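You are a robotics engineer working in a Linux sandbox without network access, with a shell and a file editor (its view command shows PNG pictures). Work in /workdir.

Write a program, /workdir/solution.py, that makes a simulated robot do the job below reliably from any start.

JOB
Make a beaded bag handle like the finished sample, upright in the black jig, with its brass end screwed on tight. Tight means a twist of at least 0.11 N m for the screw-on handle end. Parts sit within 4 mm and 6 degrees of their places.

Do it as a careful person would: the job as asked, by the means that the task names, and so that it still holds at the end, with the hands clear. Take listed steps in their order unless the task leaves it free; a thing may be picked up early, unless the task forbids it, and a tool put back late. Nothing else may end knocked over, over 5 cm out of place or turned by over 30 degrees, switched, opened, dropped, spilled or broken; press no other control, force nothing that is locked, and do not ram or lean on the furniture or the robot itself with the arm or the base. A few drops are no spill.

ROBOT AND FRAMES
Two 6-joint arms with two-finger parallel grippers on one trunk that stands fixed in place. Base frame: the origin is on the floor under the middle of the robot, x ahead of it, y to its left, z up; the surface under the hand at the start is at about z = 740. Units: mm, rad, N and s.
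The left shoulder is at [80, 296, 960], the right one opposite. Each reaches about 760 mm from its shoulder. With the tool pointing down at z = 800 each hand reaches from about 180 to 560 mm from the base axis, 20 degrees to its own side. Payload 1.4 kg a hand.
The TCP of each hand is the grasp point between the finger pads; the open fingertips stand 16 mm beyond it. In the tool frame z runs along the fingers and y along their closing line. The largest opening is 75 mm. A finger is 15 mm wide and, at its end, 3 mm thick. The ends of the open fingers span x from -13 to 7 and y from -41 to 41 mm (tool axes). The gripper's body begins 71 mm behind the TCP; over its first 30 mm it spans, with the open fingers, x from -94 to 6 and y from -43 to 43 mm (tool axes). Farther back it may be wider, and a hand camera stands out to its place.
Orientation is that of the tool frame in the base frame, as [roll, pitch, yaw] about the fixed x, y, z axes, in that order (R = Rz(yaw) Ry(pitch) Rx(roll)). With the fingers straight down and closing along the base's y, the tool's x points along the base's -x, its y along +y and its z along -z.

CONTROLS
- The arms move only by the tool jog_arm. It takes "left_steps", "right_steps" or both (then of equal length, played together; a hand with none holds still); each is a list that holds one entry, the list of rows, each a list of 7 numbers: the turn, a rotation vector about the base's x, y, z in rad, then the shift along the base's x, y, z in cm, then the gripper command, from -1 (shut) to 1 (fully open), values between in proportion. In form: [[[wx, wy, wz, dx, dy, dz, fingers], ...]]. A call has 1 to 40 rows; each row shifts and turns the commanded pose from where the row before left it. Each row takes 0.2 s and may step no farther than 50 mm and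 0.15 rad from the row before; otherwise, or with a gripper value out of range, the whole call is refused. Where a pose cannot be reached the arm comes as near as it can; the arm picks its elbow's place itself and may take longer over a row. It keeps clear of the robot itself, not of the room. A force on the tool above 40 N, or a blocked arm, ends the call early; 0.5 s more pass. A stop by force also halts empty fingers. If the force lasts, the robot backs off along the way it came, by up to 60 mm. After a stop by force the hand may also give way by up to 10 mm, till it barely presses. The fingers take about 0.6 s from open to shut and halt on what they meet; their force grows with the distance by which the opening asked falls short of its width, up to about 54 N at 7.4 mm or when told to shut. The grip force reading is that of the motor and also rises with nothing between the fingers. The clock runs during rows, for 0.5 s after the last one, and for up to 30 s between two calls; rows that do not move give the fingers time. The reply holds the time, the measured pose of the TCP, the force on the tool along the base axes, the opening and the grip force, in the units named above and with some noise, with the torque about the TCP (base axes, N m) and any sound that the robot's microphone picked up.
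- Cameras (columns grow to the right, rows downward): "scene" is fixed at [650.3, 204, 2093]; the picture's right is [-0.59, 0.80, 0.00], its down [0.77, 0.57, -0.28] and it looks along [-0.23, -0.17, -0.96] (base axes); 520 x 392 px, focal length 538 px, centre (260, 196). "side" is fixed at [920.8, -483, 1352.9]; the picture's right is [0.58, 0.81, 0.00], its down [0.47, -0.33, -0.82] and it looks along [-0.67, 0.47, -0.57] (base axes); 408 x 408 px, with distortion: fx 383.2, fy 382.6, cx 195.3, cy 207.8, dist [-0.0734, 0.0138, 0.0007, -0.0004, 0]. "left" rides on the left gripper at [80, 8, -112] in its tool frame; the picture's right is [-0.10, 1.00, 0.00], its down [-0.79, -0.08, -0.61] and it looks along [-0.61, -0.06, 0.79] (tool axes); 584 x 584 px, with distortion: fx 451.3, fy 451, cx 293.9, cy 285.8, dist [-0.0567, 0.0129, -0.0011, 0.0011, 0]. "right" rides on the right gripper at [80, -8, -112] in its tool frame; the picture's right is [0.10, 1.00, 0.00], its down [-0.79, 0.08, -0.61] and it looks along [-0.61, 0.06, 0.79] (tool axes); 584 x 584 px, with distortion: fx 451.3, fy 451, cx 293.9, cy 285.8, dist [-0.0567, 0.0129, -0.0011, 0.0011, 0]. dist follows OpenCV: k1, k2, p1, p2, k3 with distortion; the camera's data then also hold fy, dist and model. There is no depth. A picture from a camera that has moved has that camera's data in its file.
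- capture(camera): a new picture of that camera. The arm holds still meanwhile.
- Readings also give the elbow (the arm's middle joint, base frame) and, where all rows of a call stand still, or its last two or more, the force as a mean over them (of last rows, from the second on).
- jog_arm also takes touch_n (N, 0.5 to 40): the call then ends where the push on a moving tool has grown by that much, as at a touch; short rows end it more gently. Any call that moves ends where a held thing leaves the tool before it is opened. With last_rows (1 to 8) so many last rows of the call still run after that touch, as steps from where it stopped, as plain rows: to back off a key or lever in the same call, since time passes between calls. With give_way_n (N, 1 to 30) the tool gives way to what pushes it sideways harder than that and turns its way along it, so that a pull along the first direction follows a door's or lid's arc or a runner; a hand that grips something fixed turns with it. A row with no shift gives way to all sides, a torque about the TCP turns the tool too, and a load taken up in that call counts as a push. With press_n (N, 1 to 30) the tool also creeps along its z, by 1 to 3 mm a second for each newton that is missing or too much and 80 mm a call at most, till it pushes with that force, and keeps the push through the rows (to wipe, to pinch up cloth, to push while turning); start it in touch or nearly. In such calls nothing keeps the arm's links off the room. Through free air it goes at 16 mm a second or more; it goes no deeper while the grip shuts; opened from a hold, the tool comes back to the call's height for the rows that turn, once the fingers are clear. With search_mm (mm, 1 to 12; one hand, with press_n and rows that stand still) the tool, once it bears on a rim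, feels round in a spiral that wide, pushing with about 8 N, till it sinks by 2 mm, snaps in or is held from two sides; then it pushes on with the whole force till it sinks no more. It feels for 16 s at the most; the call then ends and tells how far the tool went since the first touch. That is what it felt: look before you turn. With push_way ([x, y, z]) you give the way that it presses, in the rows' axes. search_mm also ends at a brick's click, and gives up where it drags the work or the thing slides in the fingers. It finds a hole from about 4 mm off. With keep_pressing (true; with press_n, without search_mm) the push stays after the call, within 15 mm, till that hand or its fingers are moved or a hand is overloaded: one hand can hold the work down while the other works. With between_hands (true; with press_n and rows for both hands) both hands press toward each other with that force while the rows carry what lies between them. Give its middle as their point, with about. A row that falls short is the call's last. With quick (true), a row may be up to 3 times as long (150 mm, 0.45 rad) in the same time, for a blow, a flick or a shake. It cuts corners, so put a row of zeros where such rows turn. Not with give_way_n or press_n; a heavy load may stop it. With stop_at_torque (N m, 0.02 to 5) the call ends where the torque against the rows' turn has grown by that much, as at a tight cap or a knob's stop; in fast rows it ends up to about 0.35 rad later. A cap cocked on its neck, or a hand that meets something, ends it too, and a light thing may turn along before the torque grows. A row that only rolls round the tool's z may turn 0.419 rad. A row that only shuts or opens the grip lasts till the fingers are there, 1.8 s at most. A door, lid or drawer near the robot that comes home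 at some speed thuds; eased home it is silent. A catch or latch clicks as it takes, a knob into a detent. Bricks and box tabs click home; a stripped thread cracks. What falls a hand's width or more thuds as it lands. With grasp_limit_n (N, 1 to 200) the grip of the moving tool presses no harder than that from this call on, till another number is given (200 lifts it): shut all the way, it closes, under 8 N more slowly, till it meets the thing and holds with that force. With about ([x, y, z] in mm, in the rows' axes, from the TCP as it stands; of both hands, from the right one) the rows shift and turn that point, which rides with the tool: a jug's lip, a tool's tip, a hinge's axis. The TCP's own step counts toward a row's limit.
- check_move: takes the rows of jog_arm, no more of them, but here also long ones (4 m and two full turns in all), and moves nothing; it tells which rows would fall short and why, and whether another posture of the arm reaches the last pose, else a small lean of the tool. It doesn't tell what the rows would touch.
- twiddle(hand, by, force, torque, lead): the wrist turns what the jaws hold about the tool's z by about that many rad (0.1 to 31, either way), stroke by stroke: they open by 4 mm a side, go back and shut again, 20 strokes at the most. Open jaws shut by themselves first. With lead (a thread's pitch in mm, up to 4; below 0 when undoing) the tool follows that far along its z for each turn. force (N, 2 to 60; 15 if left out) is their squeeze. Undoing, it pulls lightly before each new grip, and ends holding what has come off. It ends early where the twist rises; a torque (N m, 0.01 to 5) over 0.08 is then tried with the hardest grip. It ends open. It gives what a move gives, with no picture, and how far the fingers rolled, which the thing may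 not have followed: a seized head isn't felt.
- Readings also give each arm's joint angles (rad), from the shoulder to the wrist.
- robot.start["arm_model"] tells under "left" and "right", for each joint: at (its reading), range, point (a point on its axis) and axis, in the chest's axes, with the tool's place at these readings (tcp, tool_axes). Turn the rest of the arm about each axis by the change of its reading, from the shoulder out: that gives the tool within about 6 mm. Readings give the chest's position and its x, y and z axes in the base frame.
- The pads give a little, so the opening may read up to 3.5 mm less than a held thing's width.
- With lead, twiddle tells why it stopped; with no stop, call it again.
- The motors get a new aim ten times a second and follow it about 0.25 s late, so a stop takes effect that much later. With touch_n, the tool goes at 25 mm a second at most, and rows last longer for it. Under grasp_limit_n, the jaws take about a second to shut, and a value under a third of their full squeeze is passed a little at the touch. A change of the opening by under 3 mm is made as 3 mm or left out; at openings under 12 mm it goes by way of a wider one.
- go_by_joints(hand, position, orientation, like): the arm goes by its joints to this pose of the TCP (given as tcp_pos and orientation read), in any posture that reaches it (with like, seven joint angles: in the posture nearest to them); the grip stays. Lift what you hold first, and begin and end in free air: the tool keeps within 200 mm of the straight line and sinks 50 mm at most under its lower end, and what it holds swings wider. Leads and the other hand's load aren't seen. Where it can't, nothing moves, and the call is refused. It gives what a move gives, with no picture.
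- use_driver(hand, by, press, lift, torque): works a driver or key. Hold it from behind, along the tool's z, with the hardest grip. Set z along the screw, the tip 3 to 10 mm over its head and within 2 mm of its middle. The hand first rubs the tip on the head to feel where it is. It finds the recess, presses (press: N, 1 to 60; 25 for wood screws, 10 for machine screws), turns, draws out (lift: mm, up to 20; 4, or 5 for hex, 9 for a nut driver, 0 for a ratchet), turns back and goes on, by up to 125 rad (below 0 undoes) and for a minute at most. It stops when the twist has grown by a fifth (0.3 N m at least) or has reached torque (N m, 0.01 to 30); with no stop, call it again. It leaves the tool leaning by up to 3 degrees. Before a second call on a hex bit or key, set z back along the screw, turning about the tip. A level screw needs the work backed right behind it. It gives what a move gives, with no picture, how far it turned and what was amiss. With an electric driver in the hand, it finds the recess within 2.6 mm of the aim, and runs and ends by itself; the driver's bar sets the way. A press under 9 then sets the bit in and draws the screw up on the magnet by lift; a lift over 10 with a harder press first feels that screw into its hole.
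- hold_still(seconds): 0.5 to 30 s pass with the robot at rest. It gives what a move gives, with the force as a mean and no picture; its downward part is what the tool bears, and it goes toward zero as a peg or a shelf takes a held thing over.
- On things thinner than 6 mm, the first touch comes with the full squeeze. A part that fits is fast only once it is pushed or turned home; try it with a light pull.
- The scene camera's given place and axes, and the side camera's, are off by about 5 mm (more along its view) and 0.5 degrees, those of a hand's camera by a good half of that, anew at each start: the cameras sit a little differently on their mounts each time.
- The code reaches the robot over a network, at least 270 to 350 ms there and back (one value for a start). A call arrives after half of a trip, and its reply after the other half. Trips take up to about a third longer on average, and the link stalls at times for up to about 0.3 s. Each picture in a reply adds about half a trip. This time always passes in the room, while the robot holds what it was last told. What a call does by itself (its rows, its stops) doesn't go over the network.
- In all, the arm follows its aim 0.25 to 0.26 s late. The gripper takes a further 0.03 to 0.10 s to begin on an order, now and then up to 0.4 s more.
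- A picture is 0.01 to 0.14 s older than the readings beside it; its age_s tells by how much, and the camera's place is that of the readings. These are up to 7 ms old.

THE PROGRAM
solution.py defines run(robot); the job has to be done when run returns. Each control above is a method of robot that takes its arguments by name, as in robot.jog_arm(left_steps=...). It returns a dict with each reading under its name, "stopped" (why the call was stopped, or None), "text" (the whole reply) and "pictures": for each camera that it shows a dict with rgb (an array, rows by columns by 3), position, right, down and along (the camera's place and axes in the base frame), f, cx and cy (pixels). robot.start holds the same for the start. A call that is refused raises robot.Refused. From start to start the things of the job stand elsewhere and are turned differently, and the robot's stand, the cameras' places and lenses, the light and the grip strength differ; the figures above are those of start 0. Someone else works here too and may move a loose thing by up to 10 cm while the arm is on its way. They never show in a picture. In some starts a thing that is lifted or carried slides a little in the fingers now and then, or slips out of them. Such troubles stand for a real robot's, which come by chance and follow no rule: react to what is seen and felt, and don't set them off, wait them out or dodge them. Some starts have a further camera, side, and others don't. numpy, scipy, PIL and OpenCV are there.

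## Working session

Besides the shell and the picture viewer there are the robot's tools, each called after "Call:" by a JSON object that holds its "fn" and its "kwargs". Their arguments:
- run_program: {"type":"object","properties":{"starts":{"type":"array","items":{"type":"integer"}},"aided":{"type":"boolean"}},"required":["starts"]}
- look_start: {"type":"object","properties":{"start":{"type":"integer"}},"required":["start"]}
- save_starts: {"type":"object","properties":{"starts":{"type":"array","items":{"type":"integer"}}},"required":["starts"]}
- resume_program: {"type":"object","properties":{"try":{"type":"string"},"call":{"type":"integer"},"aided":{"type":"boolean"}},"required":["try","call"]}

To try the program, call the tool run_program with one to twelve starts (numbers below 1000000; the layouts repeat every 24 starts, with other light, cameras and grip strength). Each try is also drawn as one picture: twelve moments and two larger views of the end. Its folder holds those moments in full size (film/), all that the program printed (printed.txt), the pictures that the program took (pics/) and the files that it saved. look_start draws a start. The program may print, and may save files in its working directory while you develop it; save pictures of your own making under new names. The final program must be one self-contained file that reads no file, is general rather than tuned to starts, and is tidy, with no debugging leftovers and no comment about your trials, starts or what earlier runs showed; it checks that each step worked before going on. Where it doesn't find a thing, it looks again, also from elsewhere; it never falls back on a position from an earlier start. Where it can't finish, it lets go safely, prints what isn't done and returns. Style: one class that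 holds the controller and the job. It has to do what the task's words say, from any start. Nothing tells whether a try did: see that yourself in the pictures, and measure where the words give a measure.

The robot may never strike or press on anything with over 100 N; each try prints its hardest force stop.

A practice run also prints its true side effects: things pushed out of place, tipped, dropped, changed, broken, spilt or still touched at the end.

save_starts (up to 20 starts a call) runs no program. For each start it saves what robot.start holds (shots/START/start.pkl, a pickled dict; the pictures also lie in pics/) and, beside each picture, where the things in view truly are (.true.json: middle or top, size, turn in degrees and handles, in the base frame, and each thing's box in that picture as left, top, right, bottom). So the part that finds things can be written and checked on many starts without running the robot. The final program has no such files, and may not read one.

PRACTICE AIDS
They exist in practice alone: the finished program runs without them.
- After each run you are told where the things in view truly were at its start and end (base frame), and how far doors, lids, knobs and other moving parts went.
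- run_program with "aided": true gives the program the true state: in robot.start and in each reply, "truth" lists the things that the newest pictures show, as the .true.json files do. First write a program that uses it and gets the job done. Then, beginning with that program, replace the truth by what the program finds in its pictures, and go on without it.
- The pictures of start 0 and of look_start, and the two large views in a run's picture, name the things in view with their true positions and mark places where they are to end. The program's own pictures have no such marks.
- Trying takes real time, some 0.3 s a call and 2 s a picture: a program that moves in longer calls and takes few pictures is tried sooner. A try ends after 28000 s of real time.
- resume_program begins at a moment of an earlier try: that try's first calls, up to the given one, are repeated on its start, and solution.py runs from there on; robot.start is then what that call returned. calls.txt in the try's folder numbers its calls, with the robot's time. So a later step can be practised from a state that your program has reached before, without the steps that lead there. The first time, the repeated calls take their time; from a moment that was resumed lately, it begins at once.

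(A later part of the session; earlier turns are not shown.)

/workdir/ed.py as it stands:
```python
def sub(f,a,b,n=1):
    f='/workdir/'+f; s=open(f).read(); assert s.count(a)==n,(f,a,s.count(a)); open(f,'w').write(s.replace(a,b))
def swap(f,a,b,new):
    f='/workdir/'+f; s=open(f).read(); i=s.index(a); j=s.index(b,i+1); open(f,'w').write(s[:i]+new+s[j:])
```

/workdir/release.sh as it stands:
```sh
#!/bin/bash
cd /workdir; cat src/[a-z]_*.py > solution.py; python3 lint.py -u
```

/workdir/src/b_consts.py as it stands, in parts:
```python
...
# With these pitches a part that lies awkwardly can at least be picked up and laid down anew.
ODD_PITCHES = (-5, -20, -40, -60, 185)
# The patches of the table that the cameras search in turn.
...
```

Call:
{"fn": "run_program", "kwargs": {"starts": [2,5,6,8,9,14,16,20], "aided": true}}

```text
start 2: the program ran to its end; ended at 616 s after 282 calls; force stops 0; side effects: none; picture: runs/037_start2/film.png
truly, at the start (base frame, mm): handle rod middle [504.0, -323.0, 766.0], turned 172.0 degrees; small round bead middle [539.0, 170.0, 759.0], turned -82.0 degrees; drum bead middle [464.0, 270.0, 757.0], turned -82.0 degrees; round bead middle [606.0, 124.0, 760.0], turned -82.0 degrees; barrel bead middle [487.0, 107.0, 760.0], turned -82.0 degrees; large round bead middle [590.0, 233.0, 763.0], turned -82.0 degrees; barrel bead middle [523.0, 279.0, 760.0], turned -82.0 degrees; round bead middle [472.0, 216.0, 760.0], turned -82.0 degrees; drum bead middle [547.0, 115.0, 757.0], turned -82.0 degrees; small round bead middle [583.0, 287.0, 759.0], turned -82.0 degrees; screw-on handle end middle [534.0, -148.0, 759.0], turned -90.0 degrees; rod rest middle [504.0, -316.0, 755.0], turned -98.0 degrees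; disc bead middle [479.0, 161.0, 755.0], turned -82.0 degrees; bicone bead middle [531.0, 224.0, 760.0], turned -82.0 degrees; bead board middle [535.0, 197.0, 748.0], turned -82.0 degrees
truly, at the end (base frame, mm): handle rod middle [550.0, -1.0, 859.0], turned -89.0 degrees; small round bead middle [539.0, 170.0, 759.0], turned -82.0 degrees; drum bead middle [464.0, 270.0, 757.0], turned -82.0 degrees; round bead middle [606.0, 124.0, 760.0], turned -82.0 degrees; barrel bead middle [487.0, 107.0, 760.0], turned -82.0 degrees; large round bead middle [590.0, 233.0, 763.0], turned -82.0 degrees; barrel bead middle [523.0, 279.0, 760.0], turned -82.0 degrees; round bead middle [472.0, 216.0, 760.0], turned -82.0 degrees; drum bead middle [547.0, 115.0, 757.0], turned -82.0 degrees; small round bead middle [583.0, 287.0, 759.0], turned -82.0 degrees; screw-on handle end middle [699.0, -5.0, 747.0], turned 109.0 degrees; rod rest middle [502.0, -316.0, 755.0], turned -98.0 degrees; disc bead middle [479.0, 161.0, 755.0], turned -82.0 degrees; bicone bead middle [531.0, 224.0, 760.0], turned -82.0 degrees; bead board middle [535.0, 197.0, 748.0], turned -82.0 degrees
rod drop_carry ok 105
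end drop_carry FAILED 140

start 5: the program ran to its end; ended at 597 s after 277 calls; force stops 0; side effects: none; picture: runs/037_start5/film.png
truly, at the start (base frame, mm): handle rod middle [472.0, -183.0, 766.0], turned -165.0 degrees; small round bead middle [470.0, 173.0, 759.0], turned -73.0 degrees; drum bead middle [381.0, 261.0, 757.0], turned -73.0 degrees; round bead middle [543.0, 137.0, 760.0], turned -73.0 degrees; barrel bead middle [428.0, 103.0, 760.0], turned -73.0 degrees; large round bead middle [512.0, 243.0, 763.0], turned -73.0 degrees; barrel bead middle [439.0, 278.0, 760.0], turned -73.0 degrees; round bead middle [397.0, 208.0, 760.0], turned -73.0 degrees; drum bead middle [486.0, 120.0, 757.0], turned -73.0 degrees; small round bead middle [496.0, 295.0, 759.0], turned -73.0 degrees; screw-on handle end middle [692.0, -172.0, 759.0], turned -85.0 degrees; bicone bead middle [454.0, 226.0, 760.0], turned -73.0 degrees; disc bead middle [413.0, 156.0, 755.0], turned -73.0 degrees; bead board middle [462.0, 199.0, 748.0], turned -73.0 degrees; rod rest middle [470.0, -176.0, 755.0], turned -75.0 degrees
truly, at the end (base frame, mm): handle rod middle [550.0, -1.0, 859.0], turned -92.0 degrees; small round bead middle [470.0, 173.0, 759.0], turned -73.0 degrees; drum bead middle [381.0, 261.0, 757.0], turned -73.0 degrees; round bead middle [543.0, 137.0, 760.0], turned -73.0 degrees; barrel bead middle [428.0, 103.0, 760.0], turned -73.0 degrees; large round bead middle [512.0, 243.0, 763.0], turned -73.0 degrees; barrel bead middle [439.0, 278.0, 760.0], turned -73.0 degrees; round bead middle [397.0, 208.0, 760.0], turned -73.0 degrees; drum bead middle [486.0, 120.0, 757.0], turned -73.0 degrees; small round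 bead middle [496.0, 295.0, 759.0], turned -73.0 degrees; screw-on handle end middle [550.0, -1.0, 979.0], turned 76.0 degrees; bicone bead middle [454.0, 226.0, 760.0], turned -73.0 degrees; disc bead middle [413.0, 156.0, 755.0], turned -73.0 degrees; bead board middle [462.0, 199.0, 748.0], turned -73.0 degrees; rod rest middle [470.0, -176.0, 755.0], turned -75.0 degrees
rod drop_carry ok 146
end drop_carry ok 99

start 6: the program ran to its end; ended at 653 s after 297 calls; force stops 0; side effects: none; picture: runs/037_start6/film.png
truly, at the start (base frame, mm): handle rod middle [436.0, -269.0, 766.0], turned 170.0 degrees; small round bead middle [429.0, 140.0, 759.0], turned -55.0 degrees; drum bead middle [317.0, 195.0, 757.0], turned -55.0 degrees; round bead middle [510.0, 130.0, 760.0], turned -55.0 degrees; barrel bead middle [412.0, 61.0, 760.0], turned -55.0 degrees; large round bead middle [446.0, 220.0, 763.0], turned -55.0 degrees; barrel bead middle [365.0, 230.0, 760.0], turned -55.0 degrees; round bead middle [348.0, 150.0, 760.0], turned -55.0 degrees; drum bead middle [461.0, 95.0, 757.0], turned -55.0 degrees; small round bead middle [414.0, 265.0, 759.0], turned -55.0 degrees; screw-on handle end middle [544.0, -252.0, 759.0], turned -102.0 degrees; rod rest middle [437.0, -262.0, 755.0], turned -100.0 degrees; disc bead middle [380.0, 105.0, 755.0], turned -55.0 degrees; bicone bead middle [397.0, 185.0, 760.0], turned -55.0 degrees; bead board middle [413.0, 163.0, 748.0], turned -55.0 degrees
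truly, at the end (base frame, mm): handle rod middle [550.0, -1.0, 859.0], turned 88.0 degrees; small round bead middle [429.0, 140.0, 759.0], turned -55.0 degrees; drum bead middle [317.0, 195.0, 757.0], turned -55.0 degrees; round bead middle [510.0, 130.0, 760.0], turned -55.0 degrees; barrel bead middle [412.0, 61.0, 760.0], turned -54.0 degrees; large round bead middle [446.0, 220.0, 763.0], turned -55.0 degrees; barrel bead middle [365.0, 230.0, 760.0], turned -55.0 degrees; round bead middle [348.0, 150.0, 760.0], turned -55.0 degrees; drum bead middle [461.0, 95.0, 757.0], turned -55.0 degrees; small round bead middle [414.0, 265.0, 759.0], turned -55.0 degrees; screw-on handle end middle [550.0, -1.0, 979.0], turned 76.0 degrees; bicone bead middle [397.0, 185.0, 760.0], turned -55.0 degrees; rod rest middle [437.0, -262.0, 755.0], turned -101.0 degrees; bead board middle [413.0, 163.0, 748.0], turned -55.0 degrees; disc bead middle [380.0, 105.0, 755.0], turned -55.0 degrees
rod drop_carry ok 127
end drop_carry ok 138

start 8: the program ran to its end; ended at 684 s after 281 calls; force stops 0; side effects: none; picture: runs/037_start8/film.png
truly, at the start (base frame, mm): handle rod middle [430.0, -295.0, 766.0], turned -164.0 degrees; small round bead middle [535.0, 198.0, 759.0], turned -90.0 degrees; drum bead middle [475.0, 308.0, 757.0], turned -90.0 degrees; round bead middle [596.0, 143.0, 760.0], turned -90.0 degrees; barrel bead middle [476.0, 143.0, 760.0], turned -90.0 degrees; large round bead middle [595.0, 253.0, 763.0], turned -90.0 degrees; barrel bead middle [535.0, 308.0, 760.0], turned -90.0 degrees; round bead middle [475.0, 253.0, 760.0], turned -90.0 degrees; drum bead middle [536.0, 143.0, 757.0], turned -90.0 degrees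; small round bead middle [595.0, 308.0, 759.0], turned -90.0 degrees; screw-on handle end middle [695.0, -169.0, 759.0], turned -113.0 degrees; rod rest middle [427.0, -288.0, 755.0], turned -74.0 degrees; disc bead middle [475.0, 198.0, 755.0], turned -90.0 degrees; bicone bead middle [535.0, 253.0, 760.0], turned -90.0 degrees; bead board middle [535.0, 225.0, 748.0], turned -90.0 degrees
truly, at the end (base frame, mm): handle rod middle [550.0, 0.0, 859.0], turned 90.0 degrees; small round bead middle [535.0, 198.0, 759.0], turned -90.0 degrees; drum bead middle [475.0, 308.0, 757.0], turned -90.0 degrees; round bead middle [596.0, 143.0, 760.0], turned -90.0 degrees; barrel bead middle [476.0, 143.0, 760.0], turned -90.0 degrees; large round bead middle [595.0, 253.0, 763.0], turned -90.0 degrees; barrel bead middle [535.0, 308.0, 760.0], turned -90.0 degrees; round bead middle [475.0, 253.0, 760.0], turned -90.0 degrees; drum bead middle [536.0, 143.0, 757.0], turned -90.0 degrees; small round bead middle [595.0, 308.0, 759.0], turned -90.0 degrees; screw-on handle end middle [625.0, -119.0, 747.0], turned -105.0 degrees; rod rest middle [425.0, -289.0, 755.0], turned -73.0 degrees; disc bead middle [475.0, 198.0, 755.0], turned -90.0 degrees; bicone bead middle [535.0, 253.0, 760.0], turned -90.0 degrees; bead board middle [535.0, 225.0, 748.0], turned -90.0 degrees
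rod drop_carry ok 110
end drop_carry FAILED 135

start 9: the program ran to its end; ended at 579 s after 275 calls; force stops 0; side effects: none; picture: runs/037_start9/film.png
truly, at the start (base frame, mm): handle rod middle [380.0, -251.0, 766.0], turned -159.0 degrees; small round bead middle [515.0, 281.0, 759.0], turned -59.0 degrees; drum bead middle [407.0, 344.0, 757.0], turned -59.0 degrees; round bead middle [595.0, 264.0, 760.0], turned -59.0 degrees; barrel bead middle [492.0, 203.0, 760.0], turned -59.0 degrees; large round bead middle [538.0, 359.0, 763.0], turned -59.0 degrees; barrel bead middle [459.0, 375.0, 760.0], turned -59.0 degrees; round bead middle [436.0, 297.0, 760.0], turned -59.0 degrees; drum bead middle [543.0, 234.0, 757.0], turned -59.0 degrees; small round bead middle [510.0, 406.0, 759.0], turned -59.0 degrees; screw-on handle end middle [509.0, -168.0, 759.0], turned -82.0 degrees; rod rest middle [377.0, -244.0, 755.0], turned -69.0 degrees; bicone bead middle [487.0, 328.0, 760.0], turned -59.0 degrees; disc bead middle [464.0, 250.0, 755.0], turned -59.0 degrees; bead board middle [501.0, 304.0, 748.0], turned -59.0 degrees
truly, at the end (base frame, mm): handle rod middle [550.0, 0.0, 859.0], turned 90.0 degrees; small round bead middle [515.0, 281.0, 759.0], turned -59.0 degrees; drum bead middle [407.0, 344.0, 757.0], turned -59.0 degrees; round bead middle [595.0, 264.0, 760.0], turned -59.0 degrees; barrel bead middle [492.0, 203.0, 760.0], turned -59.0 degrees; large round bead middle [538.0, 359.0, 763.0], turned -59.0 degrees; barrel bead middle [459.0, 375.0, 760.0], turned -59.0 degrees; round bead middle [436.0, 297.0, 760.0], turned -59.0 degrees; drum bead middle [543.0, 234.0, 757.0], turned -59.0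 degrees; small round bead middle [510.0, 406.0, 759.0], turned -59.0 degrees; screw-on handle end middle [696.0, 14.0, 747.0], turned 89.0 degrees; rod rest middle [377.0, -244.0, 755.0], turned -68.0 degrees; disc bead middle [464.0, 250.0, 755.0], turned -59.0 degrees; bicone bead middle [487.0, 328.0, 760.0], turned -59.0 degrees; bead board middle [501.0, 304.0, 748.0], turned -59.0 degrees
rod drop_lift ok 96
end drop_carry FAILED 143

start 14: the program ran to its end; ended at 866 s after 337 calls; force stops 0; side effects: none; picture: runs/037_start14/film.png
truly, at the start (base frame, mm): handle rod middle [369.0, -194.0, 766.0], turned -153.0 degrees; small round bead middle [541.0, 210.0, 759.0], turned -81.0 degrees; drum bead middle [464.0, 309.0, 757.0], turned -81.0 degrees; round bead middle [609.0, 165.0, 760.0], turned -81.0 degrees; barrel bead middle [490.0, 146.0, 760.0], turned -81.0 degrees; large round bead middle [591.0, 274.0, 763.0], turned -81.0 degrees; barrel bead middle [523.0, 319.0, 760.0], turned -81.0 degrees; round bead middle [473.0, 255.0, 760.0], turned -81.0 degrees; drum bead middle [549.0, 156.0, 757.0], turned -81.0 degrees; small round bead middle [582.0, 328.0, 759.0], turned -81.0 degrees; screw-on handle end middle [553.0, -167.0, 759.0], turned -75.0 degrees; rod rest middle [365.0, -188.0, 755.0], turned -63.0 degrees; disc bead middle [481.0, 200.0, 755.0], turned -81.0 degrees; bicone bead middle [532.0, 264.0, 760.0], turned -81.0 degrees
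truly, at the end (base frame, mm): handle rod middle [550.0, 0.0, 859.0], turned 90.0 degrees; small round bead middle [541.0, 210.0, 759.0], turned -81.0 degrees; drum bead middle [464.0, 309.0, 757.0], turned -81.0 degrees; round bead middle [609.0, 165.0, 760.0], turned -81.0 degrees; barrel bead middle [490.0, 146.0, 760.0], turned -81.0 degrees; large round bead middle [591.0, 274.0, 763.0], turned -81.0 degrees; barrel bead middle [523.0, 319.0, 760.0], turned -81.0 degrees; round bead middle [473.0, 255.0, 760.0], turned -81.0 degrees; drum bead middle [549.0, 156.0, 757.0], turned -81.0 degrees; small round bead middle [582.0, 328.0, 759.0], turned -81.0 degrees; screw-on handle end middle [613.0, -300.0, 747.0], turned -177.0 degrees; rod rest middle [364.0, -189.0, 755.0], turned -62.0 degrees; disc bead middle [481.0, 200.0, 755.0], turned -81.0 degrees; bicone bead middle [532.0, 264.0, 760.0], turned -81.0 degrees; bead board middle [536.0, 237.0, 748.0], turned -81.0 degrees
rod drop_carry ok 161
end drop_carry FAILED 140

start 16: the program ran to its end; ended at 730 s after 278 calls; force stops 0; side effects: none; picture: runs/037_start16/film.png
truly, at the start (base frame, mm): handle rod middle [515.0, -236.0, 766.0], turned 176.0 degrees; small round bead middle [478.0, 172.0, 759.0], turned -76.0 degrees; drum bead middle [393.0, 265.0, 757.0], turned -76.0 degrees; round bead middle [550.0, 134.0, 760.0], turned -76.0 degrees; barrel bead middle [433.0, 105.0, 760.0], turned -76.0 degrees; large round bead middle [523.0, 240.0, 763.0], turned -76.0 degrees; barrel bead middle [452.0, 279.0, 760.0], turned -76.0 degrees; round bead middle [407.0, 211.0, 760.0], turned -76.0 degrees; drum bead middle [491.0, 119.0, 757.0], turned -76.0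 degrees; small round bead middle [510.0, 294.0, 759.0], turned -76.0 degrees; screw-on handle end middle [684.0, -210.0, 759.0], turned -125.0 degrees; bicone bead middle [465.0, 226.0, 760.0], turned -76.0 degrees; disc bead middle [420.0, 158.0, 755.0], turned -76.0 degrees; bead board middle [471.0, 199.0, 748.0], turned -76.0 degrees; rod rest middle [515.0, -229.0, 755.0], turned -94.0 degrees
truly, at the end (base frame, mm): handle rod middle [550.0, 0.0, 859.0], turned 90.0 degrees; small round bead middle [478.0, 172.0, 759.0], turned -76.0 degrees; drum bead middle [393.0, 265.0, 757.0], turned -76.0 degrees; round bead middle [550.0, 134.0, 760.0], turned -76.0 degrees; barrel bead middle [433.0, 105.0, 760.0], turned -76.0 degrees; large round bead middle [523.0, 240.0, 763.0], turned -76.0 degrees; barrel bead middle [452.0, 279.0, 760.0], turned -76.0 degrees; round bead middle [407.0, 211.0, 760.0], turned -76.0 degrees; drum bead middle [491.0, 119.0, 757.0], turned -76.0 degrees; small round bead middle [510.0, 294.0, 759.0], turned -76.0 degrees; screw-on handle end middle [621.0, -178.0, 747.0], turned -90.0 degrees; bicone bead middle [465.0, 226.0, 760.0], turned -76.0 degrees; disc bead middle [420.0, 158.0, 755.0], turned -76.0 degrees; bead board middle [471.0, 199.0, 748.0], turned -76.0 degrees; rod rest middle [519.0, -229.0, 755.0], turned -94.0 degrees
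rod drop_lift ok 101
end drop_carry FAILED 141

start 20: the program ran to its end; ended at 587 s after 257 calls; force stops 0; side effects: none; picture: runs/037_start20/film.png
truly, at the start (base frame, mm): handle rod middle [355.0, -181.0, 766.0], turned -174.0 degrees; small round bead middle [536.0, 226.0, 759.0], turned -92.0 degrees; drum bead middle [481.0, 339.0, 757.0], turned -92.0 degrees; round bead middle [594.0, 169.0, 760.0], turned -92.0 degrees; barrel bead middle [474.0, 174.0, 760.0], turned -92.0 degrees; large round bead middle [599.0, 279.0, 763.0], turned -92.0 degrees; barrel bead middle [541.0, 336.0, 760.0], turned -92.0 degrees; round bead middle [479.0, 284.0, 760.0], turned -92.0 degrees; drum bead middle [534.0, 172.0, 757.0], turned -92.0 degrees; small round bead middle [601.0, 334.0, 759.0], turned -92.0 degrees; screw-on handle end middle [484.0, -184.0, 759.0], turned -108.0 degrees; rod rest middle [354.0, -174.0, 755.0], turned -84.0 degrees; disc bead middle [477.0, 229.0, 755.0], turned -92.0 degrees; bicone bead middle [539.0, 281.0, 760.0], turned -92.0 degrees; bead board middle [538.0, 254.0, 748.0], turned -92.0 degrees
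truly, at the end (base frame, mm): handle rod middle [550.0, -1.0, 859.0], turned -92.0 degrees; small round bead middle [536.0, 226.0, 759.0], turned -92.0 degrees; drum bead middle [481.0, 339.0, 757.0], turned -92.0 degrees; round bead middle [594.0, 169.0, 760.0], turned -92.0 degrees; barrel bead middle [474.0, 174.0, 760.0], turned -92.0 degrees; large round bead middle [599.0, 279.0, 763.0], turned -92.0 degrees; barrel bead middle [541.0, 336.0, 760.0], turned -92.0 degrees; round bead middle [479.0, 284.0, 760.0], turned -92.0 degrees; drum bead middle [534.0, 172.0, 757.0], turned -92.0 degrees; small round bead middle [601.0, 334.0, 759.0], turned -92.0 degrees; screw-on handle end middle [550.0, -1.0, 979.0], turned -103.0 degrees; rod rest middle [354.0, -174.0, 755.0], turned -84.0 degrees; disc bead middle [477.0, 229.0, 755.0], turned -92.0 degrees; bicone bead middle [539.0, 281.0, 760.0], turned -92.0 degrees; bead board middle [538.0, 254.0, 748.0], turned -92.0 degrees
rod drop_carry ok 85
end drop_carry ok 140
```

```bash
cd /workdir
python3 - <<'EOF'
from ed import *
sub('src/b_consts.py','ODD_PITCHES = (-5, -20, -40, -60, 185)','ODD_PITCHES = (-5, -20, -40, -60, 180, 165, 150)')
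EOF
cp -r src src_bak_ctx7; ./release.sh; awk 'length>120 {print FILENAME":"FNR": "$0}' src/*.py
```

```text
unused __init__
long lines [215, 216, 224, 510, 721, 856, 904, 920, 931, 955, 1023, 1171, 1318, 1350, 1416, 1465]
lint done
src/a_geometry.py:215:     return [SimpleNamespace(points=part.points @ rot.T + position, centre=rot @ part.centre + position, radius=part.radius,
src/a_geometry.py:216:                             planes=np.c_[part.planes[:, :3] @ rot.T, part.planes[:, 3] - part.planes[:, :3] @ (position @ rot)])
src/a_geometry.py:224:     return any(((two.points @ one.planes[:, :3].T).min(0) + one.planes[:, 3]).max() > margin for one, two in ((a, b), (b, a)))
src/a_geometry_colours.py:141:     totals = [(best[top] + sums["brass"][top + int(END_COLLAR)] - sums["brass"][top]) / (top + END_COLLAR) for top in STACK]
src/c_core.py:127:         root = twist_about(rot @ np.asarray(pivot, float)) @ np.kron(np.diag([1, DEG]), np.eye(3) if hand else rot) * spread
src/c_core.py:262:             halt = self.reading["stopped"] or next((why for key, why in self.reading.items() if "out of reach" in key), None)
src/c_core.py:310:         around = placed(self.hand_parts(other(hand)), *self.hand_pose(other(hand))[:2]) + sum(self.obstacles.values(), [])
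src/c_core.py:326:         """Goes to a pose through free air, raising the arm at the shoulder as far as the way needs. Tells if it could."""
src/c_core.py:337:                 midway = [pose for pose in poses if min(np.linalg.norm(pose[0] - poses[end][0]) for end in (0, -1)) > margin]
src/c_core.py:361:         return self.step(hand, position - now - axes @ point, spin * (np.linalg.norm(spin) > 0.7 * DEG), point, **options)
src/d_find.py:39:         inside = np.concatenate([0.3 * part.centre + 0.7 * part.points[np.linspace(0, len(part.points) - 1, 40, dtype=int)]
src/d_find.py:187:         if not self.watch(hand, place, [(distance, pitch, self.radial(hand, place) + swerve, 30) for distance in distances]):
src/e_job.py:126:             if (self.joints_for(hand, position, rot, 0.06) is not None and self.clear(hand, [(position, rot)], 25, TABLE_Z)
src/e_job.py:158:             posts = [(distance, 42, -SIDE[hand] * heading) for heading in (52, 78)[number:] for distance in (250, 290, 330, 370)]
src/e_job.py:224:         """Fetches a part and puts it in. Returns the hand, empty and drawn back, once the part has left it in any way."""
src/e_job.py:273:         require(self.shows_at(hand, "rod", *self.rod_seat(), [0.6, 0.6, 0.8, 1.2, 1.2, 2.0]), "the rod is not in the jig")
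```

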